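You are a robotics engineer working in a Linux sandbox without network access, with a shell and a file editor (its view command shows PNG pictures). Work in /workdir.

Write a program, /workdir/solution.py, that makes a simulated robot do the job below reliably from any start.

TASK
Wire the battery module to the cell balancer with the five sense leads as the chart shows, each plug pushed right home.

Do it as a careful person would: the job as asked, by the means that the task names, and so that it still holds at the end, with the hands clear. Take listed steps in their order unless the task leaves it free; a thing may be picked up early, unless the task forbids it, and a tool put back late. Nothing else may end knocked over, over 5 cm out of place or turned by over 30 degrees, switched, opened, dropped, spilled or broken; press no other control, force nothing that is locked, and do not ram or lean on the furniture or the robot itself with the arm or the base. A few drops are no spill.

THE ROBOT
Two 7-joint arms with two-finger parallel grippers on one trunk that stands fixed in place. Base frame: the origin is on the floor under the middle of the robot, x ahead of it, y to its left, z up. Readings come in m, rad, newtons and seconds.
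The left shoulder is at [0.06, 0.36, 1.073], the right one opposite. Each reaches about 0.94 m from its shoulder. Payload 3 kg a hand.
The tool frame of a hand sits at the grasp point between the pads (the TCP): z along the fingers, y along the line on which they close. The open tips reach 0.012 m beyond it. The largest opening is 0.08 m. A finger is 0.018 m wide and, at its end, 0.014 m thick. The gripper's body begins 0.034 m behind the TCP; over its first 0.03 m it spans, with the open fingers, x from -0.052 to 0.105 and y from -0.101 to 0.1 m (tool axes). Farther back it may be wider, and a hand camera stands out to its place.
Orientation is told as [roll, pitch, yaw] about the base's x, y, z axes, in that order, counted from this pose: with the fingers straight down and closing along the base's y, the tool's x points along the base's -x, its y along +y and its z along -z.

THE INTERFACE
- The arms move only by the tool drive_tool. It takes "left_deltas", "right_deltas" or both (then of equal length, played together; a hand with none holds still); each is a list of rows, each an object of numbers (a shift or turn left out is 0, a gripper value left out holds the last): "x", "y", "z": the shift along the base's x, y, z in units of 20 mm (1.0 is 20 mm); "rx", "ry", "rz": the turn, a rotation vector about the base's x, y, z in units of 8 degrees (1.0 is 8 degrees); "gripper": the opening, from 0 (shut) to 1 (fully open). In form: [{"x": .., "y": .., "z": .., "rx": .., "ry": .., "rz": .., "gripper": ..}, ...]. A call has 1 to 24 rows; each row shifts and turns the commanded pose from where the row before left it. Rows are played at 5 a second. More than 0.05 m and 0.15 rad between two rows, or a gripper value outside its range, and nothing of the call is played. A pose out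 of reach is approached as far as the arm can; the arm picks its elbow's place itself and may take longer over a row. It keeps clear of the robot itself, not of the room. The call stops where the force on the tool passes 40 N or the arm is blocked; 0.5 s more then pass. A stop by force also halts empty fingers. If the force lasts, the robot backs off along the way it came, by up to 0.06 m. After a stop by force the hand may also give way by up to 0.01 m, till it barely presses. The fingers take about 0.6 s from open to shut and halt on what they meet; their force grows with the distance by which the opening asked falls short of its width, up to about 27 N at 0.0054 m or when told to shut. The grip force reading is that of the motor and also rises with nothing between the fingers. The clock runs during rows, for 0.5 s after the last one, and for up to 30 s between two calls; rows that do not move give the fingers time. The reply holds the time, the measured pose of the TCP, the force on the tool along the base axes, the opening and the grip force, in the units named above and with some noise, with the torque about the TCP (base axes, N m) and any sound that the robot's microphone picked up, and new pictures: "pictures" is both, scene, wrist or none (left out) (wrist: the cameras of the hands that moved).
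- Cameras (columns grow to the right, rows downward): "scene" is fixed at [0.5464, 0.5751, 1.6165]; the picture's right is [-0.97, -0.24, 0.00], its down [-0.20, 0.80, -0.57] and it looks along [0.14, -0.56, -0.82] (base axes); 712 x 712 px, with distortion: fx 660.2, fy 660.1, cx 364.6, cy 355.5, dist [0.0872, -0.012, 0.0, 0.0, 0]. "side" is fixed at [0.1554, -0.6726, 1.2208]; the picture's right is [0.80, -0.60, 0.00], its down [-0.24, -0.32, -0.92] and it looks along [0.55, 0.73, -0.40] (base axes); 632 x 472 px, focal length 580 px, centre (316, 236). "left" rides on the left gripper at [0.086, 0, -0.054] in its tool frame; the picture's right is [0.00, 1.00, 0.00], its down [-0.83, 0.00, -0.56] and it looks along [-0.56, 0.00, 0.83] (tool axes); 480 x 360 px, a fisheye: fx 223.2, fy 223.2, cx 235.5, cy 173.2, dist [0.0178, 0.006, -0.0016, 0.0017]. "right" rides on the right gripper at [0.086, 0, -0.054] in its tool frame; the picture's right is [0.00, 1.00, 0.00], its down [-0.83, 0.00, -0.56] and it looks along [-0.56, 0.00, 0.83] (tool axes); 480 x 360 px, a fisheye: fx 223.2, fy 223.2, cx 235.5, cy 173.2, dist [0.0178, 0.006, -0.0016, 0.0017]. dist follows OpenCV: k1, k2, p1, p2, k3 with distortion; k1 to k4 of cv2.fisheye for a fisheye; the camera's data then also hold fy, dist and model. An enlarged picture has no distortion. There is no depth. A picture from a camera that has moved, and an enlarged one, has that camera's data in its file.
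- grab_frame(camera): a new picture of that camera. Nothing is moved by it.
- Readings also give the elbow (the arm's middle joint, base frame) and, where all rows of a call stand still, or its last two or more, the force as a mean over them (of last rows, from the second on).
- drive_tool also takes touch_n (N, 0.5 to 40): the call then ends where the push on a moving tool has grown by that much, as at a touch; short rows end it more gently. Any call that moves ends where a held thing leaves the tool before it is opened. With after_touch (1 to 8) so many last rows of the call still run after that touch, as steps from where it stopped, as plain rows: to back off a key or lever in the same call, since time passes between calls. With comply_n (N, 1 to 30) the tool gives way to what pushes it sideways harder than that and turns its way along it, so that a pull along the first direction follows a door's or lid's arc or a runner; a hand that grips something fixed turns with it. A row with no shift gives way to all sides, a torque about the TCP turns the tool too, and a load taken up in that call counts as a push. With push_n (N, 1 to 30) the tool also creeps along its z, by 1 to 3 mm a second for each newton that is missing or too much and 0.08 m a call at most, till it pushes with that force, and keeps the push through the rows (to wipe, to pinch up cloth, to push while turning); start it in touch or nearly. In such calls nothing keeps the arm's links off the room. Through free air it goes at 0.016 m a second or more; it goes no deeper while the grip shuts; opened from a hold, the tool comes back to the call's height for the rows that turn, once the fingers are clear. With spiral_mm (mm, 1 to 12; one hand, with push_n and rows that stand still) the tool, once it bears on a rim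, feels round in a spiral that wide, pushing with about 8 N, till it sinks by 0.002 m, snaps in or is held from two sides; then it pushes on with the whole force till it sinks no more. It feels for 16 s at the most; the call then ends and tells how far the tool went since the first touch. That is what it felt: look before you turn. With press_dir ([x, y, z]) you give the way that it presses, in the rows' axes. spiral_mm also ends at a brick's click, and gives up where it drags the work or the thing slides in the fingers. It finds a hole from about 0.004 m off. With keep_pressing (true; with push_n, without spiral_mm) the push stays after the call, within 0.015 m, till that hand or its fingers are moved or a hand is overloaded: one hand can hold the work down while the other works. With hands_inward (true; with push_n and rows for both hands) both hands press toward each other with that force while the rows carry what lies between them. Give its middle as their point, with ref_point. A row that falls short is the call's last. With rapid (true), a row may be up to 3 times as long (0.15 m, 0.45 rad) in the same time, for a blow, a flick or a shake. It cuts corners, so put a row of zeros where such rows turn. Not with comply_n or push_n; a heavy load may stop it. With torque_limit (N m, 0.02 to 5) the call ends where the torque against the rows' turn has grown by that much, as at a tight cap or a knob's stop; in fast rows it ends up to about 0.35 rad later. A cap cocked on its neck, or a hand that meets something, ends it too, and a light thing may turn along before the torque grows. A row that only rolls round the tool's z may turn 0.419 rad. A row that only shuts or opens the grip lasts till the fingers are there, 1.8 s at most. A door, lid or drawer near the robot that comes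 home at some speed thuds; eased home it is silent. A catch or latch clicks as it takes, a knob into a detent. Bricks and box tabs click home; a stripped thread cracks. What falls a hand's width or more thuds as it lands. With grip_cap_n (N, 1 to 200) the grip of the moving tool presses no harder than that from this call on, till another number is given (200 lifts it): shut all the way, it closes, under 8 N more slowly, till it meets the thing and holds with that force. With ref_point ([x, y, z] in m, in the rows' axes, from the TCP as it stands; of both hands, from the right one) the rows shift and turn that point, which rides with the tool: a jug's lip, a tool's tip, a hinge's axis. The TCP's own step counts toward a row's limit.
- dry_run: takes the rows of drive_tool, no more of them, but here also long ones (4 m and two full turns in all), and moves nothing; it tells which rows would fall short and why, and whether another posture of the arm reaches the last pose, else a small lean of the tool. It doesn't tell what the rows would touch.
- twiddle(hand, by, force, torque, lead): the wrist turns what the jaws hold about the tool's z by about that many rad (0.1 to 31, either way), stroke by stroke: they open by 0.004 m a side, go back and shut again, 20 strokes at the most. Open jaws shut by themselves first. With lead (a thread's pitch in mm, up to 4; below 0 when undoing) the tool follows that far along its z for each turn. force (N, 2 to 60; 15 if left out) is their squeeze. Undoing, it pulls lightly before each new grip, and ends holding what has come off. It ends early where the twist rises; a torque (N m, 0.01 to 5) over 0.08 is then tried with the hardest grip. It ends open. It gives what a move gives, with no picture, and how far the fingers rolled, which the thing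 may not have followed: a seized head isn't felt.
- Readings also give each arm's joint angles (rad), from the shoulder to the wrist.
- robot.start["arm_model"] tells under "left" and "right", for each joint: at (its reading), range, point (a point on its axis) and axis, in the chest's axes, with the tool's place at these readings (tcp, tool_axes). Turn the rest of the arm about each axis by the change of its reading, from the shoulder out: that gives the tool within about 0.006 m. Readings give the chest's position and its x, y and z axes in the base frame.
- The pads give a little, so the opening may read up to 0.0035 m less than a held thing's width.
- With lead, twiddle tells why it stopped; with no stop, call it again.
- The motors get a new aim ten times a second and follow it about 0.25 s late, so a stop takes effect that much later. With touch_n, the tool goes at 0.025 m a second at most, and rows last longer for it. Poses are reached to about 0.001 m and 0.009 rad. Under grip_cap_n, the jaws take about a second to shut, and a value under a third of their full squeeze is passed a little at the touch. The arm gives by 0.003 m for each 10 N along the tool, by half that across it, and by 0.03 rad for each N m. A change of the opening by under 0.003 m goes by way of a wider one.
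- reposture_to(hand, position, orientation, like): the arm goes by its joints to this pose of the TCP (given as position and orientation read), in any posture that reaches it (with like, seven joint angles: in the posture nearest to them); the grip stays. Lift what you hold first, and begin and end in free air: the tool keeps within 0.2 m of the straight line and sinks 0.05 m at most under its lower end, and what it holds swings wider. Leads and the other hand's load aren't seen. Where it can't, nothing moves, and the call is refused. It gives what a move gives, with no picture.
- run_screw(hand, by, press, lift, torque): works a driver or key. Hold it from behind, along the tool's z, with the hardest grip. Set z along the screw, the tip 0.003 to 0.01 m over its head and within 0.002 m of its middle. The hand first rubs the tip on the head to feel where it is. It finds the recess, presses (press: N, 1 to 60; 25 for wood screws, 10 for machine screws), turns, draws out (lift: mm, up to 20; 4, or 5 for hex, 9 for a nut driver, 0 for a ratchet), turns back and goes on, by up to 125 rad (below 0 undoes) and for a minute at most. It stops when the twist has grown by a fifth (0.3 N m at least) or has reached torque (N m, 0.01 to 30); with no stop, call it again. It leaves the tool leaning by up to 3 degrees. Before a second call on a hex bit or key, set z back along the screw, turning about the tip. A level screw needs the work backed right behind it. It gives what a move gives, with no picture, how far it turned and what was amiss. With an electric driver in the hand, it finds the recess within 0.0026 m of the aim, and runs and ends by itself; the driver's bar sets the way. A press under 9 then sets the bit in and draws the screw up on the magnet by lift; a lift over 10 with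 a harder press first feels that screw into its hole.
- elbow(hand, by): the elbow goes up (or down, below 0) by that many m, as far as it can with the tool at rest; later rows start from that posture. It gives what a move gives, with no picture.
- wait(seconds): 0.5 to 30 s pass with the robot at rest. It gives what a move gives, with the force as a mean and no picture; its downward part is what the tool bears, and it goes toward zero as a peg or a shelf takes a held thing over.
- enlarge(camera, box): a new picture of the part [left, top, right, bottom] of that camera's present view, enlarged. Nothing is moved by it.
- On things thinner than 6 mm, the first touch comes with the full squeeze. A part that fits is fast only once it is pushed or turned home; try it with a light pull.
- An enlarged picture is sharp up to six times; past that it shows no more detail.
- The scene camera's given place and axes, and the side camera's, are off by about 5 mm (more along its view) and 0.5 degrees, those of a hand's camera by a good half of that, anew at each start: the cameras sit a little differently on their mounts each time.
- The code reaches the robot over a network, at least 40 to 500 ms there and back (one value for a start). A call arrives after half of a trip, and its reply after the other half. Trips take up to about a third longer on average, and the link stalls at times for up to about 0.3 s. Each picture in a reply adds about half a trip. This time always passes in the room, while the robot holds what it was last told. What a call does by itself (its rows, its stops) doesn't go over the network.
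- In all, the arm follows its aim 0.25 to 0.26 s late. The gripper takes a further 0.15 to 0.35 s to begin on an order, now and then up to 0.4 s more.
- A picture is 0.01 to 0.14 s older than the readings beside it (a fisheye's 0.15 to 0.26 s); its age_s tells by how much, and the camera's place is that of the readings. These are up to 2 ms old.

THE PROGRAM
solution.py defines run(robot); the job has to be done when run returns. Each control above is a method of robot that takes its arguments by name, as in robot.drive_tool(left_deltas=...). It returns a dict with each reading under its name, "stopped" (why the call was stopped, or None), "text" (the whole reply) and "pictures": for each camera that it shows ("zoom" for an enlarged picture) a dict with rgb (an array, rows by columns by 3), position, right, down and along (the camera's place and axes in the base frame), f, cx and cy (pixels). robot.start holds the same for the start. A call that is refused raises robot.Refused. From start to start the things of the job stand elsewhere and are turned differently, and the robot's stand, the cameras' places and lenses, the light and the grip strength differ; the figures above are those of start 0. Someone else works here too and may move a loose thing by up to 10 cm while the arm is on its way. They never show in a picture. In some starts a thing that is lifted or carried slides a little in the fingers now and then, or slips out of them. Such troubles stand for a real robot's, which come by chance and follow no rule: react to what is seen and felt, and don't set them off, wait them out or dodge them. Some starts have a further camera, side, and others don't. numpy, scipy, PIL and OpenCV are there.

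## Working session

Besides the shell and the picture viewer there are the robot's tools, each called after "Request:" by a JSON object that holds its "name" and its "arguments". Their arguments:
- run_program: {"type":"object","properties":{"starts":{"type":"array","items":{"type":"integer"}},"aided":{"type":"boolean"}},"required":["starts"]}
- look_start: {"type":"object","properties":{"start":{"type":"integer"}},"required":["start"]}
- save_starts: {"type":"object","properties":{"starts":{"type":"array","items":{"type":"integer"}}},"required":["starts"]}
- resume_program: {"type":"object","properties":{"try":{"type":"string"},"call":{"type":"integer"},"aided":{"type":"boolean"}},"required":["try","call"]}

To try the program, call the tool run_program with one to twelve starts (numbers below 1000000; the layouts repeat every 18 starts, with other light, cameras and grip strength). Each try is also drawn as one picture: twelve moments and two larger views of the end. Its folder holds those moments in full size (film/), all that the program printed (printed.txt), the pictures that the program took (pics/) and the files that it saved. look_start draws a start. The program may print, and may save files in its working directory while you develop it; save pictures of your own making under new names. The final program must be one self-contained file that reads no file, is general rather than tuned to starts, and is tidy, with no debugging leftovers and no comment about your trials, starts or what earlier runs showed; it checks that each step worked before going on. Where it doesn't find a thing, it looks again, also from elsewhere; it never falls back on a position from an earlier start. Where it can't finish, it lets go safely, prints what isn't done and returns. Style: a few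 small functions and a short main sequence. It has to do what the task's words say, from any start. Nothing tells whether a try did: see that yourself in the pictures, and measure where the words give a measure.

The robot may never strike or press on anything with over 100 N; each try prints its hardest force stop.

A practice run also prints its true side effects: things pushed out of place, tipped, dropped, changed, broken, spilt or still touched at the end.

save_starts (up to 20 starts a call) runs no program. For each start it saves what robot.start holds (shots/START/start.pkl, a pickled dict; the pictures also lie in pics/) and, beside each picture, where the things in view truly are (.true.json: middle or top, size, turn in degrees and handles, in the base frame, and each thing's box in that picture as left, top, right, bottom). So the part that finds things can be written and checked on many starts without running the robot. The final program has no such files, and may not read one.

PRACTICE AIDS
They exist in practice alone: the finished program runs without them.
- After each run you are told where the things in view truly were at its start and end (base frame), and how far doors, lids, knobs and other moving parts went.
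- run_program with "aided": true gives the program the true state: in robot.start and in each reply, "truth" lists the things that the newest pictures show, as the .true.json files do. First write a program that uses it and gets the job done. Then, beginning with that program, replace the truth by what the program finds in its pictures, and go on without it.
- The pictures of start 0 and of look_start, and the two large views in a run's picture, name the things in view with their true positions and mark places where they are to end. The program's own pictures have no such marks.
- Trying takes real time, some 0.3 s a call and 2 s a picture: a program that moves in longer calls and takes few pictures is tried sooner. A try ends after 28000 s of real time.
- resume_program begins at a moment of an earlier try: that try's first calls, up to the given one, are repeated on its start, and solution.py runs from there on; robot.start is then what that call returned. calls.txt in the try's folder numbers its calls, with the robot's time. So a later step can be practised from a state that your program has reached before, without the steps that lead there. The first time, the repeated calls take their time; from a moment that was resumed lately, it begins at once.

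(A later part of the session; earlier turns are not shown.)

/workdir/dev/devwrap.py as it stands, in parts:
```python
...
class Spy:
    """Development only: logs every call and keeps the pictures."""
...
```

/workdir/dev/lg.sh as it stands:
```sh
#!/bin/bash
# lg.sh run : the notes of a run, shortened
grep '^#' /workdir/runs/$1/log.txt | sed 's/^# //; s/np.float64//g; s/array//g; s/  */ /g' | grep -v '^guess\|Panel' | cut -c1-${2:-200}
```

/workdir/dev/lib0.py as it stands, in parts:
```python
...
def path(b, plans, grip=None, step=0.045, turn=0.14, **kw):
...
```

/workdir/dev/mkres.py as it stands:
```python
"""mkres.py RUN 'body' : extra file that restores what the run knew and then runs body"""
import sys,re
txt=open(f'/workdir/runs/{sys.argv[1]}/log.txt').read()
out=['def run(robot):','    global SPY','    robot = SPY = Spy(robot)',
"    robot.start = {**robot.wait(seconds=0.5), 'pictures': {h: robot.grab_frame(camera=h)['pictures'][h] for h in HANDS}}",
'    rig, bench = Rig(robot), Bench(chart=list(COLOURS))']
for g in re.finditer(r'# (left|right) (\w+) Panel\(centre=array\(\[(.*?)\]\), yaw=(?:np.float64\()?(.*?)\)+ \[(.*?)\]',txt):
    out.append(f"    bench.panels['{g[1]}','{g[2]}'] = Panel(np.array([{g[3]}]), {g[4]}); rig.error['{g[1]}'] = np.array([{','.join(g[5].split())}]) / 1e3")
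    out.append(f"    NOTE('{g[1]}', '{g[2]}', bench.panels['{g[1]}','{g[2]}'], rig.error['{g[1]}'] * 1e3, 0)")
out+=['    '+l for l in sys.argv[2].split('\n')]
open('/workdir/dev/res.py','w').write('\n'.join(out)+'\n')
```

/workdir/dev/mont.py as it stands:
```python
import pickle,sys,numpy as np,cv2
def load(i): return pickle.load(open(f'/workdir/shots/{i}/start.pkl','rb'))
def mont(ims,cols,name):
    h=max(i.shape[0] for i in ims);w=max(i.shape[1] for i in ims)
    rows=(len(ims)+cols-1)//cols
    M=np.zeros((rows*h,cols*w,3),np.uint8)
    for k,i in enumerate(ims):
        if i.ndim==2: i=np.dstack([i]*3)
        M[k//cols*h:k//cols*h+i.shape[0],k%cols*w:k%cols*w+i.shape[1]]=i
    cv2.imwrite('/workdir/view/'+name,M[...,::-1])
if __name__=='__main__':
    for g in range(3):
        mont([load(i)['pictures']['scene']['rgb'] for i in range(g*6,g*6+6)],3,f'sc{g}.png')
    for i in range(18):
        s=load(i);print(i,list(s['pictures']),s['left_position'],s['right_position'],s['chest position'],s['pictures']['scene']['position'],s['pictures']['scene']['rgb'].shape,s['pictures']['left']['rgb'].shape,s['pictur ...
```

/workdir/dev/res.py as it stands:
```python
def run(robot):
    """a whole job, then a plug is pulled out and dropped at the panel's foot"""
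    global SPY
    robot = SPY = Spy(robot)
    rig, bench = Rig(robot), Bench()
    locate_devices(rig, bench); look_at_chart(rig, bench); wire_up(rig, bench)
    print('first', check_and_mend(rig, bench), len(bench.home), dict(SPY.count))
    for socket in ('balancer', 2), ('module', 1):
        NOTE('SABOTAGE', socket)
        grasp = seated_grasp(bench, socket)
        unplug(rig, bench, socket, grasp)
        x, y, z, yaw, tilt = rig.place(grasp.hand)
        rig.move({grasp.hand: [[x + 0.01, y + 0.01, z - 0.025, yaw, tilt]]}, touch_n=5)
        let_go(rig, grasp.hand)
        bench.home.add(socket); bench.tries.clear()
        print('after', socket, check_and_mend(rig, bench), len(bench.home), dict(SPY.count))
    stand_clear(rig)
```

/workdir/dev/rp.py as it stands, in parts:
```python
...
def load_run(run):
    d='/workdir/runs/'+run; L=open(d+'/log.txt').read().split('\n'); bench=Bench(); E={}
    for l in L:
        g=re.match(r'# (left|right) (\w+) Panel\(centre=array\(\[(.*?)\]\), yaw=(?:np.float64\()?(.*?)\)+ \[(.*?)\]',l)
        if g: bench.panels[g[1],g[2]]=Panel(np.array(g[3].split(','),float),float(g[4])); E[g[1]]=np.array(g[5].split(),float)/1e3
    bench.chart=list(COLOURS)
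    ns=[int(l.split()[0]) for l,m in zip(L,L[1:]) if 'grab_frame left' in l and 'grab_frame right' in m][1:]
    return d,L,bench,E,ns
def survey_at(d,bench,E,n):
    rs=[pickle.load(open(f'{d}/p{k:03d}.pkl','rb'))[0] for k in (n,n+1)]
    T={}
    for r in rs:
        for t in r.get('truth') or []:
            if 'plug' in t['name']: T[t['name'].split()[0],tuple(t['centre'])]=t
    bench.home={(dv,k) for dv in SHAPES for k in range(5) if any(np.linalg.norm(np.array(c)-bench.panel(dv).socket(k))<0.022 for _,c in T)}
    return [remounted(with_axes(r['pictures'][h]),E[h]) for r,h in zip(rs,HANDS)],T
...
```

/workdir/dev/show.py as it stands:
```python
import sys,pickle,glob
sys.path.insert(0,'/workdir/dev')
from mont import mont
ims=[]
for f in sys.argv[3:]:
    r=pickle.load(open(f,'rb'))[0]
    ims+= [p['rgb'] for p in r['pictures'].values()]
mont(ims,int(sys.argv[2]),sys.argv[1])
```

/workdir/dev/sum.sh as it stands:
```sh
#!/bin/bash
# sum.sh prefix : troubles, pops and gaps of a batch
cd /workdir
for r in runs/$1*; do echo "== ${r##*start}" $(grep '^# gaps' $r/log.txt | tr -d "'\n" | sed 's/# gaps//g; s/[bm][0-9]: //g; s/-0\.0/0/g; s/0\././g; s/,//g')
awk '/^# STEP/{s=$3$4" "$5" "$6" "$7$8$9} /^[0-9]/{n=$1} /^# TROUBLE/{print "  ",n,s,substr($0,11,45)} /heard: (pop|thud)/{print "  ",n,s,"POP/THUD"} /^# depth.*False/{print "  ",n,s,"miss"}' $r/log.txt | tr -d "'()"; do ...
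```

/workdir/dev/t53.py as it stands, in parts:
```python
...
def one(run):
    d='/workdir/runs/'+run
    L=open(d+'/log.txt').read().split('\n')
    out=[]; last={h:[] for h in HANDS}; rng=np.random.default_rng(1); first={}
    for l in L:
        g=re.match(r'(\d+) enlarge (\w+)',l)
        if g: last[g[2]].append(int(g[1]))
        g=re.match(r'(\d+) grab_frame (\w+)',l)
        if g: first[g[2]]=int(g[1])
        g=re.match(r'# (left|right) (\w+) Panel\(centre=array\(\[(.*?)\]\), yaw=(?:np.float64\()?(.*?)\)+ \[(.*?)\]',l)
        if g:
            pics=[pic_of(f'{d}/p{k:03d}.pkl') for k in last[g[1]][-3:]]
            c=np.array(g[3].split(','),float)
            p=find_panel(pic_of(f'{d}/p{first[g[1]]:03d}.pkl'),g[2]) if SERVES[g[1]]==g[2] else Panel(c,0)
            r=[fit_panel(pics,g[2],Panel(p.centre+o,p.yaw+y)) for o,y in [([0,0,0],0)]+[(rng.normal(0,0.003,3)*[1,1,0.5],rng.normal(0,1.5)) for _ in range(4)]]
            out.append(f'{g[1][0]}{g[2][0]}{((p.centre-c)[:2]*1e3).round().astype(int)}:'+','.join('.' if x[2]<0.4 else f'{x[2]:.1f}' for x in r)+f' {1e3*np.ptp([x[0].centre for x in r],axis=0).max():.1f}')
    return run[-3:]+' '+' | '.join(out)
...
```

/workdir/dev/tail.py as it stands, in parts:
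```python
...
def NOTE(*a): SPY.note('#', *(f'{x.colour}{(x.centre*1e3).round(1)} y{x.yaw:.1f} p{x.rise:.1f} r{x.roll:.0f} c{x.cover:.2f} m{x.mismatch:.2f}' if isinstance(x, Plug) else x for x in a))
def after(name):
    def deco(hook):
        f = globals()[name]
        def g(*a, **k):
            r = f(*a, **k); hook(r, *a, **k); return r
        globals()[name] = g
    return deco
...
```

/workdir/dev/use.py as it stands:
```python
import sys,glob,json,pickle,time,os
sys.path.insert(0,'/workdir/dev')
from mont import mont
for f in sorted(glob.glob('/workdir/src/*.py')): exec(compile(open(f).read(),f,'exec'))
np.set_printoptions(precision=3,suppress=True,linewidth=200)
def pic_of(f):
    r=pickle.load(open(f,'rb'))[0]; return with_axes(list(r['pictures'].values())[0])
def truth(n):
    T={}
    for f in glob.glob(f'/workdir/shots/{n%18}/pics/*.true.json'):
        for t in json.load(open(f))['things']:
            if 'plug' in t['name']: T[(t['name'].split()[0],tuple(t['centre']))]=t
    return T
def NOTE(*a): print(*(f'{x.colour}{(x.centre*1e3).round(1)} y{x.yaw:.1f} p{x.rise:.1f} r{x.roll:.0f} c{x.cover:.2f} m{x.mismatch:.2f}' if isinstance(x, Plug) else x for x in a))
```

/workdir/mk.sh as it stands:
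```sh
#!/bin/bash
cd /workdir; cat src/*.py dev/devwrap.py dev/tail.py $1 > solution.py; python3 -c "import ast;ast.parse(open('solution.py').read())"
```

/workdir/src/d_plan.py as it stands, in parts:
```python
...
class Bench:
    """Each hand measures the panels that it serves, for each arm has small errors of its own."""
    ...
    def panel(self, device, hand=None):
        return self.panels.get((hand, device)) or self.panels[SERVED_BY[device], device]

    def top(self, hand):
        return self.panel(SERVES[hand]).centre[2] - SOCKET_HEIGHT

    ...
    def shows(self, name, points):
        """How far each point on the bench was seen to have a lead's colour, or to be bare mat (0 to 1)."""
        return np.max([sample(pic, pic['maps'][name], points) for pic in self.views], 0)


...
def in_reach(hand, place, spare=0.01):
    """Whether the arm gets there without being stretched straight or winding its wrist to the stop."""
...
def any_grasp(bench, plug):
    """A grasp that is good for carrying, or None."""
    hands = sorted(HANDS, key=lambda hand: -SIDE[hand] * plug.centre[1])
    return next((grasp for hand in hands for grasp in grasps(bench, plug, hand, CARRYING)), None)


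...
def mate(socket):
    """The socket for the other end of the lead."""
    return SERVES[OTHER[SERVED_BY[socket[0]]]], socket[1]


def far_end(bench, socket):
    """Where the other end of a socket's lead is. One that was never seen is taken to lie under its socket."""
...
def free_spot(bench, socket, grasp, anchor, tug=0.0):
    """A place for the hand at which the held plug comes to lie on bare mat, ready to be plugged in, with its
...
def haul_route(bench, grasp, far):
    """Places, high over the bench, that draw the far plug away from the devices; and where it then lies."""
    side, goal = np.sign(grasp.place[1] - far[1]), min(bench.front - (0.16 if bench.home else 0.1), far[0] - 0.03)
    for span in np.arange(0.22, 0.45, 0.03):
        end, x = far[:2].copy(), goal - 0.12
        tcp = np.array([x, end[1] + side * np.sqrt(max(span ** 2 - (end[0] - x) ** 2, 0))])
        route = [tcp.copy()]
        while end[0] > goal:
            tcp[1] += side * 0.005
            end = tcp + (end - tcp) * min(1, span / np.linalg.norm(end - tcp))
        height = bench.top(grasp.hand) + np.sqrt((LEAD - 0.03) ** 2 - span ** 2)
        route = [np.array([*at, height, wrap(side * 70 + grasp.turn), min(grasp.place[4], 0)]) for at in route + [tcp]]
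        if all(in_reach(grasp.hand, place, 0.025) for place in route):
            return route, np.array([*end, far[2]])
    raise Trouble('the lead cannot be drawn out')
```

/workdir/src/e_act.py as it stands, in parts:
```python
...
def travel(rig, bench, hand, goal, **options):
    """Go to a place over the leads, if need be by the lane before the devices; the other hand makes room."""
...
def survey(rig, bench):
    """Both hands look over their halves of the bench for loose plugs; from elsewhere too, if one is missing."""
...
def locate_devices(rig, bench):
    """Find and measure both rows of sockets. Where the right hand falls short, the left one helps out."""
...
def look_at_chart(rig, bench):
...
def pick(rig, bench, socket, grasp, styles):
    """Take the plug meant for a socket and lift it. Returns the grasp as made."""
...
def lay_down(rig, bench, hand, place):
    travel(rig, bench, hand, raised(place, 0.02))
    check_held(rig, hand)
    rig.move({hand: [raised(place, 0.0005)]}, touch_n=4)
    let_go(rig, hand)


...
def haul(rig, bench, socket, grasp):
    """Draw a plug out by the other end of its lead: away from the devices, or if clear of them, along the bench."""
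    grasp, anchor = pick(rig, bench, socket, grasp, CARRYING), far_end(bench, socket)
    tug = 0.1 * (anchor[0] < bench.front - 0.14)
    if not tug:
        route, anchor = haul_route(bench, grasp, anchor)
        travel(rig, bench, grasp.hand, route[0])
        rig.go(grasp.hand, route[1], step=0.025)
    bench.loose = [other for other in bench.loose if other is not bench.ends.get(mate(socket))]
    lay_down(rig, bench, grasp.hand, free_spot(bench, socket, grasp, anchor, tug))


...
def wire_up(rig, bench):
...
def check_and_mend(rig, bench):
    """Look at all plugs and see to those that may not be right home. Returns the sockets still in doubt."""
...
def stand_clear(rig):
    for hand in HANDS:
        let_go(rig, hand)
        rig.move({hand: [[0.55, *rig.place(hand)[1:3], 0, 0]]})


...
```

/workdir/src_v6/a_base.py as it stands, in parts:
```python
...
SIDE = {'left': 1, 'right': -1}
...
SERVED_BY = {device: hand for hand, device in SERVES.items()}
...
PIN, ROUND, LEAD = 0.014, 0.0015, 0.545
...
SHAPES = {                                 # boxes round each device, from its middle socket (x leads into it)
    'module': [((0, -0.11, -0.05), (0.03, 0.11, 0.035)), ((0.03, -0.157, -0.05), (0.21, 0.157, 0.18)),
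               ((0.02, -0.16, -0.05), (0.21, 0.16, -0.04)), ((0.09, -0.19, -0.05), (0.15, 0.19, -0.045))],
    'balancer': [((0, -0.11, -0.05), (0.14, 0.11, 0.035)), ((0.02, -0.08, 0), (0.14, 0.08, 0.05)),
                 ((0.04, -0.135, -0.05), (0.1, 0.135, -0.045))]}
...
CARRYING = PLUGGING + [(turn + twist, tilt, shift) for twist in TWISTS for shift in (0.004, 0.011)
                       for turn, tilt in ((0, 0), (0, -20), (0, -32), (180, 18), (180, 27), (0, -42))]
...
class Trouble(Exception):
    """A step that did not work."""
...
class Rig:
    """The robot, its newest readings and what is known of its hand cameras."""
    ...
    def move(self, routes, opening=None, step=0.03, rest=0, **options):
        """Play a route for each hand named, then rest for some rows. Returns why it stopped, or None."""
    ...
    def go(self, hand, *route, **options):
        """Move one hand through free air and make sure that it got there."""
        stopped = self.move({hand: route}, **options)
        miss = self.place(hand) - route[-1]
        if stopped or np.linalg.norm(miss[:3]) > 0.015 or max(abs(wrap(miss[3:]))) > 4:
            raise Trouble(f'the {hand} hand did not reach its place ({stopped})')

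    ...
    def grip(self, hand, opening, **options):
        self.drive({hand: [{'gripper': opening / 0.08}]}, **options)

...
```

```bash
cd /workdir && python3 dev/mkres.py 026_start351 "bench.home = set(product(SHAPES, range(5))) - {('balancer', 0)}
bench.tries.update({(plug_in, s): 1 for s in bench.home}); bench.tries[plug_in, ('balancer', 0)] = 2
wire_up(rig, bench)
print(check_and_mend(rig, bench), len(bench.home), dict(SPY.count))
stand_clear(rig)" && ./mk.sh dev/res.py && cat dev/res.py | cut -c1-160
```

```text
def run(robot):
    global SPY
    robot = SPY = Spy(robot)
    robot.start = {**robot.wait(seconds=0.5), 'pictures': {h: robot.grab_frame(camera=h)['pictures'][h] for h in HANDS}}
    rig, bench = Rig(robot), Bench(chart=list(COLOURS))
    bench.panels['left','module'] = Panel(np.array([0.7733, 0.2752, 0.7902]), 0.12268527764496785); rig.error['left'] = np.array([-0.2427,0.6205,4.4195,-3.8824,
    NOTE('left', 'module', bench.panels['left','module'], rig.error['left'] * 1e3, 0)
    bench.panels['right','balancer'] = Panel(np.array([ 0.774 , -0.0239,  0.7896]), 0.17181328568901047); rig.error['right'] = np.array([0.8225,1.8842,3.0616,-1
    NOTE('right', 'balancer', bench.panels['right','balancer'], rig.error['right'] * 1e3, 0)
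    bench.home = set(product(SHAPES, range(5))) - {('balancer', 0)}
    bench.tries.update({(plug_in, s): 1 for s in bench.home}); bench.tries[plug_in, ('balancer', 0)] = 2
    wire_up(rig, bench)
    print(check_and_mend(rig, bench), len(bench.home), dict(SPY.count))
    stand_clear(rig)
```

Request:
{"name": "resume_program", "arguments": {"try": "026_start351", "call": 318}}

```text
start 351: the program ran to its end; ended at 3633 s after 1214 calls; force stops 12, the hardest at 40 N; side effects: none; picture: runs/027_start351/film.png
truly, at the start (base frame, m): black sense lead middle [0.64, 0.174, 0.742]; black plug middle [0.642, 0.444, 0.747], turned 179.0 degrees; black plug middle [0.634, -0.096, 0.747], turned -175.0 degrees; white sense lead middle [0.603, 0.213, 0.742]; white plug middle [0.607, 0.485, 0.747], turned 179.0 degrees; white plug middle [0.599, -0.059, 0.747], turned 179.0 degrees; yellow sense lead middle [0.716, 0.207, 0.743]; yellow plug middle [0.708, 0.479, 0.747], turned -178.0 degrees; yellow plug middle [0.722, -0.065, 0.747], turned -179.0 degrees; blue sense lead middle [0.639, 0.028, 0.743]; blue plug middle [0.623, 0.293, 0.747], turned 166.0 degrees; blue plug middle [0.66, -0.242, 0.747], turned -176.0 degrees; red sense lead middle [0.712, 0.05, 0.742]; red plug middle [0.677, 0.32, 0.747], turned -173.0 degrees; red plug middle [0.747, -0.219, 0.747], turned -173.0 degrees
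truly, at the end (base frame, m): black sense lead middle [0.639, 0.198, 0.759]; black plug middle [0.76, 0.355, 0.79], turned 90.0 degrees; black plug middle [0.76, 0.055, 0.79], turned -90.0 degrees; white sense lead middle [0.644, 0.188, 0.76]; white plug middle [0.76, 0.315, 0.79], turned 90.0 degrees; white plug middle [0.76, 0.015, 0.79], turned -78.0 degrees; yellow sense lead middle [0.566, -0.056, 0.672]; yellow plug middle [0.519, -0.064, 0.437], turned -134.0 degrees; yellow plug middle [0.76, -0.025, 0.79], turned -68.0 degrees; blue sense lead middle [0.668, 0.045, 0.759]; blue plug middle [0.759, 0.235, 0.79], turned 90.0 degrees; blue plug middle [0.76, -0.065, 0.79], turned -90.0 degrees; red sense lead middle [0.672, 0.062, 0.759]; red plug middle [0.76, 0.195, 0.79], turned 90.0 degrees; red plug middle [0.76, -0.105, 0.79], turned 99.0 degrees
[] 9 {'plug_in': 20, 'press': 8, 'haul': 21, 'trouble': 1}
```

```bash
cd /workdir; dev/lg.sh 027_start351 200 | grep '^ends\|^STEP\|^TROUBLE\|^depth\|^gaps\|^PRESS' | head -50 | cut -c1-150; dev/sum.sh 027 | cut -c1-200 | head -20
```

```text
ends b0(142,-153,-74)15
STEP ('balancer', 0) plug_in right (15, 18.0, -0.005)
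depth [ 0.1479 0.6616 2.6231 -0.2176 -1.5915] True
gaps {'b0': -3.7, 'b1': 11.0, 'b2': 11.0, 'b3': 11.0, 'b4': 11.0}
gaps {'m0': 11.5, 'm1': 11.0, 'm2': 11.0, 'm3': -1.9, 'm4': 11.0}
PRESSED ('balancer', 1) False
PRESSED ('balancer', 4) False
PRESSED ('balancer', 3) False
PRESSED ('balancer', 2) False
PRESSED ('module', 4) False
PRESSED ('module', 1) False
PRESSED ('module', 0) False
PRESSED ('module', 2) False
ends m0(131,77,86)0 m1(166,168,90)0 b1(174,-72,-89)0 m2(33,38,-53)Xh b2(137,-6,-77)0 b3(107,-137,-138)28 m4(125,98,98)0 b4(123,-49,-127)28
STEP ('balancer', 2) haul right (0, 18.0, -0.005)
ends m0(133,71,65)0 m1(166,168,89)0 b1(174,-73,-89)0 b2(210,-285,26)0 b3(107,-137,-138)28 m4(202,32,180)15 b4(123,-49,-127)28
STEP ('balancer', 2) haul right (0, 18.0, -0.005)
ends m0(133,71,64)0 m1(166,168,89)0 b1(174,-73,-90)0 b2(148,-333,-59)0 b3(107,-137,-138)28 m4(202,33,180)15 b4(123,-49,-127)28
STEP ('balancer', 2) haul right (0, 18.0, -0.005)
ends m0(133,71,66)0 m1(166,168,89)0 b1(174,-73,-89)0 b2(202,-344,-26)0 b3(106,-137,-138)28 m4(201,32,180)15 b4(123,-50,-127)28
STEP ('module', 4) plug_in left (15, 18.0, -0.005)
depth [ 1.6156 0.442 0.2851 0.0219 -1.3842] True
ends m0(136,66,63)0 m1(166,168,89)0 b1(174,-72,-89)0 b2(202,-345,-26)0 b3(96,-140,-120)15 b4(125,-48,-113)15
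STEP ('module', 1) plug_in left (0, 18.0, -0.005)
depth [ 1.091 0.3431 -0.5517 -0.0719 -1.2887] True
ends m0(133,67,72)0 b1(184,-66,-86)0 b2(202,-344,-26)0 b3(96,-140,-120)15 b4(125,-48,-113)15
STEP ('module', 0) plug_in left (0, 18.0, -0.005)
depth [-0.2407 0.3458 0.6183 -0.0911 -2.8352] True
ends b1(185,-64,-90)0 b2(203,-344,-25)0 b3(97,-140,-120)15 b4(125,-48,-113)15
STEP ('balancer', 4) plug_in right (15, 18.0, -0.005)
depth [-3.2632 0.4107 1.9792 -0.3829 -2.0324] True
ends b1(184,-64,-90)0 b2(203,-344,-26)0 b3(99,-141,-113)15
STEP ('balancer', 3) plug_in right (15, 18.0, -0.005)
depth [-2.3058 1.261 1.6233 -0.3901 -1.8795] True
ends b1(184,-64,-90)0 b2(202,-344,-26)0
STEP ('balancer', 1) plug_in right (0, 18.0, -0.005)
depth [-2.9144 0.4628 2.214 0.2059 -2.1859] True
ends b2(202,-344,-25)0
STEP ('balancer', 2) haul right (0, 18.0, -0.005)
ends b2(149,-336,-63)0
STEP ('balancer', 2) haul right (0, 18.0, -0.005)
ends b2(207,-330,-36)0
STEP ('balancer', 2) haul right (0, 18.0, -0.005)
ends b2(149,-328,-63)0
STEP ('balancer', 2) haul right (0, 18.0, -0.005)
ends b2(208,-333,-40)0
STEP ('balancer', 2) haul right (0, 18.0, -0.005)
ends b2(145,-334,-63)0
STEP ('balancer', 2) haul right (0, 18.0, -0.005)
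ends b2(181,-351,-72)0
== 351 {-3.7 11.0 11.0 11.0 11.0} {11.5 11.0 11.0 -1.9 11.0} {.2 .4 .0 -.1} {-.1 .0 .6 .2} {.3 .3 .0 -.1} {-.2 .0 .6 .2} {.2 .3 0 .0} {-.3 .0 .5 .1} {.4 .4 .0 0} {-.2 .0 .7 .3} {.3 .4 .0 -.1} {-.2 .0 
   538 balancer,2 haul right 0,18.0,-0.005 POP/THUD
   574 balancer,2 plug_in right 0,18.0,-0.005 the plug is not in the fingers as it should b
   654 balancer,2 haul right 0,18.0,-0.005 POP/THUD
   711 balancer,2 haul right 0,18.0,-0.005 POP/THUD
   767 balancer,2 haul right 0,18.0,-0.005 POP/THUD
   824 balancer,2 haul right 0,18.0,-0.005 POP/THUD
   880 balancer,2 haul right 0,18.0,-0.005 POP/THUD
   938 balancer,2 haul right 0,18.0,-0.005 POP/THUD
   995 balancer,2 haul right 0,18.0,-0.005 POP/THUD
   1052 balancer,2 haul right 0,18.0,-0.005 POP/THUD
   1108 balancer,2 haul right 0,18.0,-0.005 POP/THUD
   1164 balancer,2 haul right 0,18.0,-0.005 POP/THUD
```

```bash
cd /workdir && R=runs/027_start351; awk '/^[0-9]/{n=$1} /^# STEP.*haul/{c++} c==1{print}' $R/log.txt | sed 's/np.float64//g; s/array//g; s/  */ /g; s/ q \[[^]]*\]//; s/; the commanded.*//; s/stops so far.*N//' | grep -v '^# fit' | cut -c1-170; grep -B6 -m1 '^# STEP.*haul' $R/log.txt | grep grab
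```

```text
# STEP ('balancer', 2) haul right (0, 18.0, -0.005)
76 895.9 drive r 13 [0.5776, -0.0386, 0.8691] [0.2, -9.8, -77.2] F [-0.2, -0.2, 0.6] w 0.0219 
77 enlarge right [234, 52, 372, 190]
78 898.8 drive r 10 [0.6365, -0.0251, 0.8386] [0.0, -17.5, -77.4] F [0.6, -0.2, 0.1] w 0.0219 
79 enlarge right [144, 39, 319, 214]
# guess yellow[636.3 -30. 746.6] y-77.4 p0.0 r0 c0.00 m0.12
80 902.5 drive r 9 [0.6378, -0.0266, 0.7758] [0.0, -17.5, -77.9] F [0.1, 0.7, -0.4] w 0.0219 
81 903.5 drive r 2 [0.637, -0.0252, 0.7762] [-0.1, -18.0, -78.4] F [0.5, -0.3, 0.3] w 0.0219 
82 904.9 drive r 1 [0.6353, -0.0253, 0.7584] [-0.1, -18.0, -78.4] F [-0.1, 0.2, -0.8] w 0.0219 
83 906.1 drive r 1 [0.6353, -0.0254, 0.7583] [-0.1, -18.0, -78.4] F [1.1, -0.2, 0.4] w 0.0113 
84 907.4 drive r 3 [0.633, -0.0129, 0.8181] [-0.1, -18.1, -78.4] F [-0.4, -1.1, -1.0] w 0.0113 
# haul [([ 0.4931, 0.1818, 1.1718, -70. , 0. ]), ([ 0.4931, -0.0982, 1.1718, -70. , 0. ])] [0.6119 0.1553 0.7473]
85 909.5 drive l 7 [0.5931, 0.5434, 0.9251] [0.0, -10.2, 0.1] F [0.2, -0.2, 0.0] w 0.0219 
86 914.9 drive r 24 [0.5442, 0.1111, 1.049] [-0.1, -6.9, -73.3] F [-0.3, -0.9, -0.5] w 0.0113 
87 918.2 drive r 13 [0.4933, 0.1846, 1.1723] [-0.3, -0.2, -70.1] F [-0.6, -0.4, -0.7] w 0.0113 
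88 921.2 drive r 12 [0.4948, -0.0974, 1.173] [-0.1, -0.2, -70.2] F [-0.8, -0.1, 0.3] w 0.0113 
89 926.6 drive r 20 [0.6408, -0.3701, 0.7785] [0.0, -18.1, -87.2] F [-0.7, 0.8, 0.4] w 0.0113 
90 928.0 drive r 1 [0.6401, -0.3677, 0.7593] [0.0, -18.1, -87.2] F [0.8, 0.0, 0.3] w 0.0113 
91 929.8 drive r 1 [0.64, -0.3678, 0.7593] [0.0, -18.1, -87.2] F [0.8, -0.3, -0.3] w 0.0223 
92 930.8 drive r 2 [0.64, -0.3666, 0.81] [0.0, -18.0, -87.1] F [-1.3, 0.1, -0.6] w 0.0224 
93 933.1 drive l 8 [0.5945, 0.3769, 0.9308] [0.1, -10.3, 0.1] F [-0.1, 0.7, 0.3] w 0.0219 
94 938.6 drive r 24 [0.5954, -0.1332, 0.9268] [-0.3, -10.5, -4.1] F [-0.6, 0.5, -0.2] w 0.0225 
95 939.6 drive r 2 [0.5936, -0.1223, 0.9321] [-0.2, -10.0, -0.1] F [-0.1, -0.2, 0.7] w 0.0225 
96 grab_frame left None
97 grab_frame right None
98 944.9 drive l 7 [0.6957, 0.294, 0.9898] [0.0, 13.7, 0.2] F [-0.1, -0.5, 0.1] w 0.0219 
99 947.1 drive r 7 [0.6919, -0.0417, 0.9882] [-0.2, 13.8, -0.1] F [0.4, -0.1, 0.6] w 0.0225 
100 grab_frame left None
101 grab_frame right None
102 954.4 drive l 10 [0.6247, 0.514, 0.9388] [-0.1, -0.1, -24.7] F [-0.9, -0.1, 0.0] w 0.0219 
103 957.1 drive r 10 [0.6235, -0.261, 0.9394] [-0.2, -0.3, 24.8] F [-0.2, 0.0, -0.6] w 0.0225 
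104 grab_frame left None
105 grab_frame right None
# ends m0(133,71,65)0 m1(166,168,89)0 b1(174,-73,-89)0 b2(210,-285,26)0 b3(107,-137,-138)28 m4(202,32,180)15 b4(123,-49,-127)28
74 grab_frame left None
75 grab_frame right None
```

```bash
cd /workdir && R=runs/027_start351; python3 dev/show.py a.png 2 $R/p074.pkl $R/p075.pkl $R/p096.pkl $R/p097.pkl $R/p100.pkl $R/p101.pkl
```

```text
(no output)
```

View /workdir/view/a.png

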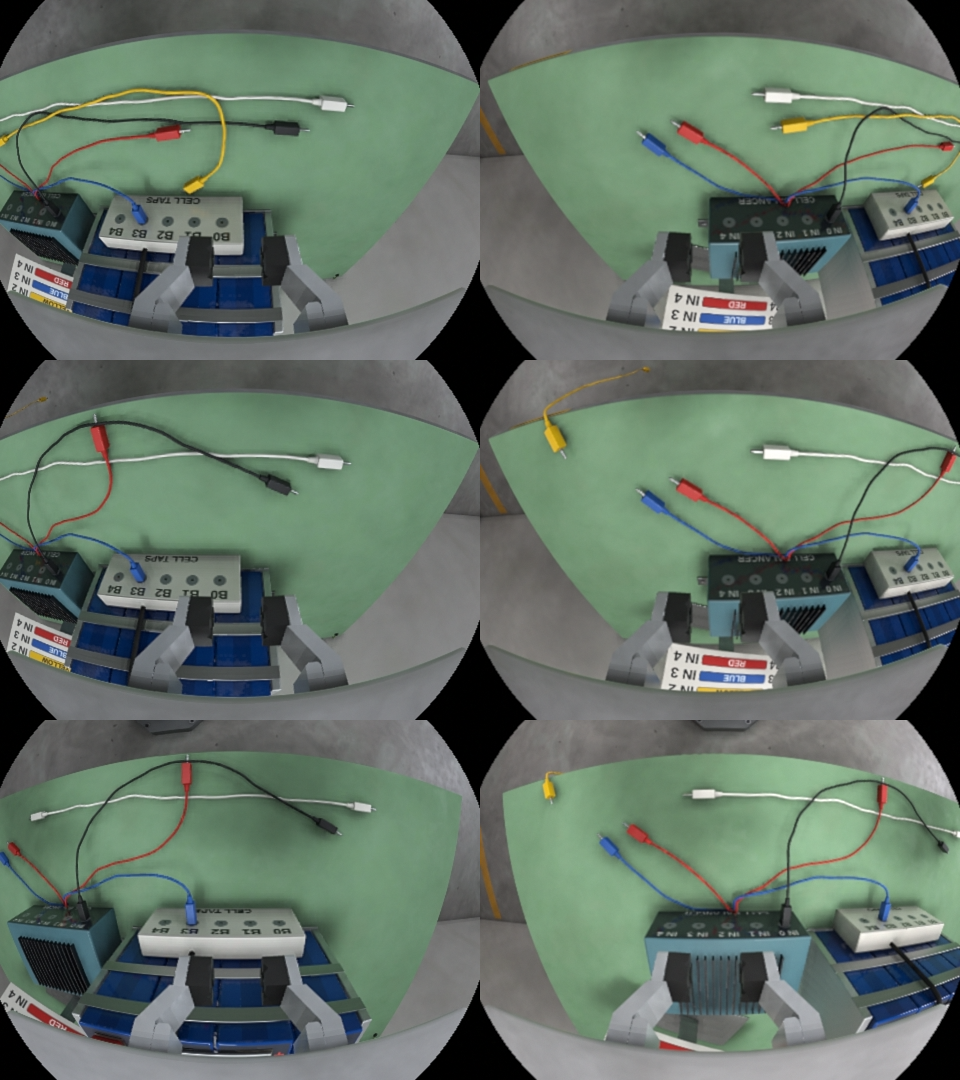

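```bash
cd /workdir && R=runs/027_start351; grep -B3 'passed its limit' $R/log.txt | sed 's/np.float64//g; s/array//g; s/  */ /g; s/ q \[[^]]*\]//; s/; the commanded.*//' | cut -c1-230 | head -12; grep -o 'stops so far: [0-9]*, the hardest at [0-9]* N' $R/log.txt | uniq | head -20 | tr '\n' ';'; cat > dev/t56.py <<'E'
from rp import *
for run in sorted(glob.glob('/workdir/runs/02[56]*'))[:24:2]:
    d,L,bench,E,ns=load_run(os.path.basename(run))
    pics,_=survey_at(d,bench,E,ns[0]); bench.views=list(map(coloured,pics))
    ys=np.arange(-0.8,1.0,0.005); xs=np.arange(0.4,0.8,0.002)
    a=bench.shows('mat',np.array([[[x,y,bench.top('left')] for y in ys] for x in np.arange(0.6,0.75,0.01)])).mean(0)>0.5
    m=bench.panel('module').centre[1]
    b=bench.shows('mat',np.array([[[x,y,bench.top('left')] for x in xs] for y in m+np.arange(-0.45,0.1,0.01)])).mean(0)>0.5
    print(run[-3:],round(m,3),'y',(ys[a][[0,-1]]-m).round(3),'edge',round(bench.front-xs[b][0],3))
E
cd dev; python3 t56.py
```

```text
stops so far: 12, the hardest at 40 N;334 0.275 y [-0.72   0.465] edge 0.234
336 0.325 y [-0.72  0.47] edge 0.235
338 0.226 y [-0.721  0.469] edge 0.233
340 0.175 y [-0.72  0.47] edge 0.233
342 0.176 y [-0.726  0.469] edge 0.235
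344 0.375 y [-0.72  0.47] edge 0.234
346 0.275 y [-0.725  0.47 ] edge 0.233
348 0.326 y [-0.721  0.469] edge 0.234
350 0.376 y [-0.721  0.469] edge 0.235
352 0.275 y [-0.72  0.47] edge 0.235
354 0.326 y [-0.721  0.469] edge 0.233
356 0.225 y [-0.72  0.47] edge 0.235
```

```bash
cd /workdir && python3 - <<'E'
def sub(f,a,b):
    s=open(f).read(); assert s.count(a)==1,(f,a); open(f,'w').write(s.replace(a,b))
sub('src/e_act.py','''    """Draw a plug out by the other end of its lead: away from the devices, or if clear of them, along the bench."""
    grasp, anchor = pick(rig, bench, socket, grasp, CARRYING), far_end(bench, socket)
    tug = 0.1 * (anchor[0] < bench.front - 0.14)
    if not tug:
        route, anchor = haul_route(bench, grasp, anchor)
        travel(rig, bench, grasp.hand, route[0])
        rig.go(grasp.hand, route[1], step=0.025)
    bench.loose = [other for other in bench.loose if other is not bench.ends.get(mate(socket))]
    lay_down(rig, bench, grasp.hand, free_spot(bench, socket, grasp, anchor, tug))
''','''    """Bring a plug into the open by the other end of its lead. One near the devices is drawn away from them;
    else, or if it stays out of sight, the whole lead is lifted and laid out anew."""
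    grasp, far = pick(rig, bench, socket, grasp, CARRYING), far_end(bench, socket)
    if far[0] < bench.front - 0.12 or mate(socket) not in bench.ends and bench.tries[haul, socket] > 1:
        place, anchor = hoist_place(bench, grasp.hand)
        travel(rig, bench, grasp.hand, place, rest=15)
    else:
        route, anchor = haul_route(bench, grasp, far)
        travel(rig, bench, grasp.hand, route[0])
        rig.go(grasp.hand, route[1], step=0.025)
    bench.loose = [other for other in bench.loose if other is not bench.ends.get(mate(socket))]
    lay_down(rig, bench, grasp.hand, free_spot(bench, socket, grasp, anchor))
''')
sub('src/d_plan.py','(0.16 if bench.home else 0.1)','(0.14 if bench.home else 0.1)')
sub('src/d_plan.py','end, x = far[:2].copy(), goal - 0.12','end, x = far[:2].copy(), bench.front - 0.22')
open('src/d_plan.py','a').write('')
sub('src/d_plan.py','''    raise Trouble('the lead cannot be drawn out')
''','''    raise Trouble('the lead cannot be drawn out')


def hoist_place(bench, hand):
    """A place at which the whole lead hangs free over the bench, and where its far plug then comes down."""
    for aside in np.arange(-0.1, 0.3, 0.02):
        foot = np.array([bench.front - 0.15, bench.middle + SIDE[hand] * aside, bench.top(hand)])
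        place = np.array([*foot + [0.03, 0, LEAD + 0.05], 0, 50])
        if in_reach(hand, place, 0.025):
            return place, foot
    raise Trouble('the lead cannot be lifted clear')
''')
E
tail -c 300 src/d_plan.py | cat -A | tail -5
cat >> dev/tail.py <<'E'
@after('hoist_place')
def _(r, *a): NOTE('hoist', *r); SPY.count['hoist'] += 1
E
cat > dev/res.py <<'E'
def run(robot):
    """one plug is hung over the bench's edge first"""
    global SPY
    robot = SPY = Spy(robot)
    rig, bench = Rig(robot), Bench()
    locate_devices(rig, bench); look_at_chart(rig, bench); survey(rig, bench)
    device = list(SHAPES)[int(bench.panel('module').centre[1] / 0.05) % 2]
    socket = min((s for s in bench.ends if s[0] == device and mate(s) in bench.ends), key=lambda s: bench.ends[s].centre[0])
    NOTE('SABOTAGE', socket)
    grasp = pick(rig, bench, socket, any_grasp(bench, bench.ends[socket]), CARRYING)
    x, y, z, yaw, tilt = rig.place(grasp.hand); y -= SIDE[SERVED_BY[device]] * 0.1
    rig.move({grasp.hand: [[0.47, y, 0.8, yaw, 0]]}); rig.grip(grasp.hand, 0.03); rig.move({grasp.hand: [[0.47, y, 0.9, yaw, 0]]})
    bench.tries['pad'] = 30
    wire_up(rig, bench)
    print(socket, check_and_mend(rig, bench), len(bench.home), dict(SPY.count))
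    stand_clear(rig)
E
./mk.sh dev/res.py
```

```text
        foot = np.array([bench.front - 0.15, bench.middle + SIDE[hand] * aside, bench.top(hand)])$
        place = np.array([*foot + [0.03, 0, LEAD + 0.05], 0, 50])$
        if in_reach(hand, place, 0.025):$
            return place, foot$
    raise Trouble('the lead cannot be lifted clear')$
```

Request:
{"name": "run_program", "arguments": {"starts": [358,359,360,362]}}

```text
start 358: the program ran to its end; ended at 1015 s after 481 calls; force stops 1, the hardest at 42 N; side effects: sense white a on the floor; sense white b on the floor; picture: runs/028_start358/film.png
truly, at the start (base frame, m): black sense lead middle [0.651, -0.017, 0.742]; black plug middle [0.648, 0.255, 0.747], turned -179.0 degrees; black plug middle [0.653, -0.289, 0.747], turned -180.0 degrees; white sense lead middle [0.575, 0.094, 0.742]; white plug middle [0.588, 0.365, 0.747], turned 177.0 degrees; white plug middle [0.562, -0.178, 0.747], turned 177.0 degrees; yellow sense lead middle [0.702, 0.094, 0.742]; yellow plug middle [0.692, 0.365, 0.747], turned -177.0 degrees; yellow plug middle [0.715, -0.177, 0.747], turned -178.0 degrees; blue sense lead middle [0.625, 0.081, 0.742]; blue plug middle [0.641, 0.352, 0.747], turned 177.0 degrees; blue plug middle [0.609, -0.191, 0.747], turned 177.0 degrees; red sense lead middle [0.681, 0.012, 0.743]; red plug middle [0.709, 0.276, 0.747], turned -179.0 degrees; red plug middle [0.692, -0.254, 0.747], turned 176.0 degrees
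truly, at the end (base frame, m): black sense lead middle [0.645, 0.08, 0.76]; black plug middle [0.76, 0.255, 0.79], turned 88.0 degrees; black plug middle [0.76, -0.045, 0.79], turned -90.0 degrees; white sense lead middle [0.551, 0.669, 0.004]; white plug middle [0.411, 0.461, 0.006], turned 6.0 degrees; white plug middle [0.549, 0.925, 0.006], turned -45.0 degrees; yellow sense lead middle [0.638, 0.036, 0.762]; yellow plug middle [0.76, 0.175, 0.79], turned 90.0 degrees; yellow plug middle [0.76, -0.125, 0.79], turned 119.0 degrees; blue sense lead middle [0.638, -0.008, 0.761]; blue plug middle [0.76, 0.135, 0.79], turned 90.0 degrees; blue plug middle [0.76, -0.165, 0.79], turned -90.0 degrees; red sense lead middle [0.648, -0.09, 0.771]; red plug middle [0.76, 0.094, 0.79], turned 90.0 degrees; red plug middle [0.76, -0.205, 0.79], turned -132.0 degrees
('balancer', 1) [] 8 {'shift': 5, 'plug_in': 10, 'trouble': 2, 'press': 2}

start 359: the program ran to its end; ended at 973 s after 453 calls; force stops 0; side effects: sense white a on the floor; sense white b on the floor; picture: runs/028_start359/film.png
truly, at the start (base frame, m): black sense lead middle [0.645, 0.266, 0.742]; black plug middle [0.635, 0.538, 0.747], turned -178.0 degrees; black plug middle [0.655, -0.006, 0.747], turned -178.0 degrees; white sense lead middle [0.576, 0.313, 0.742]; white plug middle [0.587, 0.585, 0.747], turned 178.0 degrees; white plug middle [0.566, 0.041, 0.747], turned 178.0 degrees; yellow sense lead middle [0.714, 0.271, 0.742]; yellow plug middle [0.707, 0.543, 0.747], turned -174.0 degrees; yellow plug middle [0.722, 0.0, 0.747], turned -179.0 degrees; blue sense lead middle [0.676, 0.116, 0.742]; blue plug middle [0.669, 0.388, 0.747], turned -179.0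 degrees; blue plug middle [0.683, -0.156, 0.747], turned -179.0 degrees; red sense lead middle [0.73, 0.14, 0.744]; red plug middle [0.648, 0.396, 0.748], turned -155.0 degrees; red plug middle [0.77, -0.128, 0.747], turned -173.0 degrees
truly, at the end (base frame, m): black sense lead middle [0.651, 0.271, 0.761]; black plug middle [0.76, 0.454, 0.79], turned 96.0 degrees; black plug middle [0.76, 0.155, 0.79], turned -90.0 degrees; white sense lead middle [0.533, 0.852, 0.005]; white plug middle [0.517, 0.583, 0.007], turned 179.0 degrees; white plug middle [0.61, 1.107, 0.007], turned 150.0 degrees; yellow sense lead middle [0.643, 0.235, 0.759]; yellow plug middle [0.76, 0.375, 0.79], turned 90.0 degrees; yellow plug middle [0.76, 0.075, 0.79], turned -90.0 degrees; blue sense lead middle [0.653, 0.157, 0.76]; blue plug middle [0.76, 0.335, 0.79], turned 90.0 degrees; blue plug middle [0.759, 0.035, 0.79], turned -90.0 degrees; red sense lead middle [0.647, 0.155, 0.759]; red plug middle [0.76, 0.295, 0.79], turned 94.0 degrees; red plug middle [0.76, -0.005, 0.79], turned -90.0 degrees
('balancer', 1) [] 8 {'shift': 5, 'haul': 1, 'plug_in': 9, 'trouble': 3}

start 360: the program ran to its end; ended at 756 s after 390 calls; force stops 0; side effects: sense white a on the floor; sense white b on the floor; picture: runs/028_start360/film.png
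truly, at the start (base frame, m): black sense lead middle [0.662, 0.113, 0.743]; black plug middle [0.657, 0.384, 0.747], turned -178.0 degrees; black plug middle [0.722, -0.145, 0.752], turned -148.0 degrees; white sense lead middle [0.569, -0.017, 0.742]; white plug middle [0.562, 0.255, 0.747], turned -179.0 degrees; white plug middle [0.575, -0.289, 0.747], turned -179.0 degrees; yellow sense lead middle [0.726, 0.069, 0.742]; yellow plug middle [0.731, 0.341, 0.747], turned 179.0 degrees; yellow plug middle [0.72, -0.203, 0.747], turned 179.0 degrees; blue sense lead middle [0.663, -0.123, 0.742]; blue plug middle [0.625, 0.146, 0.747], turned -172.0 degrees; blue plug middle [0.701, -0.392, 0.747], turned -172.0 degrees; red sense lead middle [0.674, -0.02, 0.743]; red plug middle [0.693, 0.249, 0.747], turned 175.0 degrees; red plug middle [0.646, -0.288, 0.747], turned 175.0 degrees
truly, at the end (base frame, m): black sense lead middle [0.655, 0.094, 0.756]; black plug middle [0.76, 0.255, 0.79], turned 90.0 degrees; black plug middle [0.76, -0.045, 0.79], turned -90.0 degrees; white sense lead middle [0.509, 0.316, 0.002]; white plug middle [0.559, 0.1, 0.007], turned 53.0 degrees; white plug middle [0.605, 0.555, 0.007], turned -19.0 degrees; yellow sense lead middle [0.686, 0.056, 0.79]; yellow plug middle [0.76, 0.175, 0.79], turned 90.0 degrees; yellow plug middle [0.76, -0.125, 0.79], turned 98.0 degrees; blue sense lead middle [0.659, -0.042, 0.76]; blue plug middle [0.76, 0.135, 0.79], turned 68.0 degrees; blue plug middle [0.76, -0.165, 0.79], turned -90.0 degrees; red sense lead middle [0.657, -0.027, 0.758]; red plug middle [0.76, 0.095, 0.79], turned 90.0 degrees; red plug middle [0.76, -0.205, 0.79], turned -101.0 degrees
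('balancer', 1) [] 8 {'shift': 4, 'plug_in': 9, 'trouble': 1}

start 362: the program ran to its end; ended at 907 s after 413 calls; force stops 0; side effects: sense white a on the floor; sense white b on the floor; picture: runs/028_start362/film.png
truly, at the start (base frame, m): black sense lead middle [0.643, 0.286, 0.742]; black plug middle [0.627, 0.555, 0.747], turned 175.0 degrees; black plug middle [0.666, 0.017, 0.747], turned -176.0 degrees; white sense lead middle [0.651, 0.327, 0.743]; white plug middle [0.681, 0.597, 0.747], turned 170.0 degrees; white plug middle [0.593, 0.064, 0.749], turned 162.0 degrees; yellow sense lead middle [0.741, 0.315, 0.742]; yellow plug middle [0.77, 0.585, 0.747], turned 174.0 degrees; yellow plug middle [0.712, 0.044, 0.747], turned 174.0 degrees; blue sense lead middle [0.593, 0.229, 0.742]; blue plug middle [0.597, 0.499, 0.747], turned -179.0 degrees; blue plug middle [0.601, -0.042, 0.747], turned 176.0 degrees; red sense lead middle [0.697, 0.215, 0.742]; red plug middle [0.708, 0.487, 0.747], turned 178.0 degrees; red plug middle [0.686, -0.056, 0.747], turned 178.0 degrees
truly, at the end (base frame, m): black sense lead middle [0.652, 0.269, 0.764]; black plug middle [0.76, 0.455, 0.79], turned -121.0 degrees; black plug middle [0.76, 0.155, 0.79], turned -90.0 degrees; white sense lead middle [0.49, 0.361, 0.004]; white plug middle [0.311, 0.458, 0.007], turned 37.0 degrees; white plug middle [0.528, 0.49, 0.007], turned -132.0 degrees; yellow sense lead middle [0.638, 0.232, 0.762]; yellow plug middle [0.76, 0.375, 0.79], turned 90.0 degrees; yellow plug middle [0.76, 0.075, 0.79], turned -90.0 degrees; blue sense lead middle [0.644, 0.209, 0.76]; blue plug middle [0.76, 0.335, 0.79], turned 90.0 degrees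; blue plug middle [0.76, 0.035, 0.79], turned -90.0 degrees; red sense lead middle [0.645, 0.16, 0.758]; red plug middle [0.76, 0.295, 0.79], turned 90.0 degrees; red plug middle [0.76, -0.005, 0.79], turned -90.0 degrees
('balancer', 1) [] 8 {'shift': 5, 'plug_in': 8}
```

```bash
cd /workdir; dev/sum.sh 028 | cut -c1-200; dev/lg.sh 028_start358 170 | grep '^ends\|^STEP\|^TROUBLE\|^depth\|^gaps\|^PRESS' | tail -26
```

```text
== 358 {.0 .4 0 14.5} {-.2 .0 .1 1.0} {-.1 .4 .0 .0} {-.1 .1 .0 .7} {-.1 .4 .0 .0} {.0 .1 0 .1}
   31  POP/THUD
   260 balancer,3 plug_in right 0,18.0,-0.005 the plug is not in the fingers as it should b
   372 balancer,3 shift right 52,18,-0.004 POP/THUD
   372 balancer,3 shift right 52,18,-0.004 the right hand did not reach its place stopp
   380 balancer,3 shift right 52,18,-0.004 POP/THUD
== 359 {-.1 .1 .3 .0} {.0 .1 -.1 .1}
   39  POP/THUD
   209 balancer,3 plug_in right 0,18.0,-0.005 the right hand did not reach its place None
   275 module,4 plug_in left -28,18.0,-0.005 the plug is not in the fingers as it should b
   321 balancer,0 shift right 0,-42,0.011 a lead lies over the plug
== 360 {.0 .2 0 .2} {-.3 .0 .3 .1}
   29  POP/THUD
   230 module,3 plug_in left 0,18.0,-0.005 the plug is not in the fingers as it should b
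== 362 {-.1 .0 .3 .6} {-.1 .2 .0 .2}
   326 module,3 plug_in left 0,18.0,-0.005 POP/THUD
depth [ 2.4473 0.6867 -0.6879 -0.4881 -2.5677] True
ends m0(131,-0,110)0 b3(148,-0,-3)15 b4(199,-30,-109)0
STEP ('module', 0) plug_in left (0, 18.0, -0.005)
depth [ 0.1034 0.2289 0.9612 0.0326 -3.6377] True
ends b3(148,-0,-3)15 b4(199,-30,-109)0
STEP ('balancer', 4) plug_in right (0, 18.0, -0.005)
depth [ 3.4326 0.8345 -0.2037 -0.3594 -2.4339] True
ends b3(76,-40,-61)ch
STEP ('balancer', 3) shift right (52, 18, -0.004)
TROUBLE the right hand did not reach its place (stopped in row 12 (right hand): the force on the tool passed its limit at 42 N (the readings are from after the stop); the
ends b3(169,-87,-92)15
STEP ('balancer', 3) plug_in right (15, 18.0, -0.005)
depth [-1.0359 0.3359 0.1772 -0.4489 -1.7658] True
gaps {'b0': 0.0, 'b2': 0.4, 'b3': -0.0, 'b4': 14.5}
gaps {'m0': -0.2, 'm2': 0.0, 'm3': 0.1, 'm4': 1.0}
PRESSED ('balancer', 4) False
ends b4(159,-94,-36)0
STEP ('balancer', 4) plug_in right (0, 18.0, -0.005)
depth [-0.9408 1.1363 0.4664 -0.6682 -2.0887] True
ends
gaps {'b0': -0.1, 'b2': 0.4, 'b3': 0.0, 'b4': 0.0}
gaps {'m0': -0.1, 'm2': 0.1, 'm3': 0.0, 'm4': 0.7}
PRESSED ('module', 4) True
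ends
gaps {'b0': -0.1, 'b2': 0.4, 'b3': 0.0, 'b4': 0.0}
gaps {'m0': 0.0, 'm2': 0.1, 'm3': -0.0, 'm4': 0.1}
```

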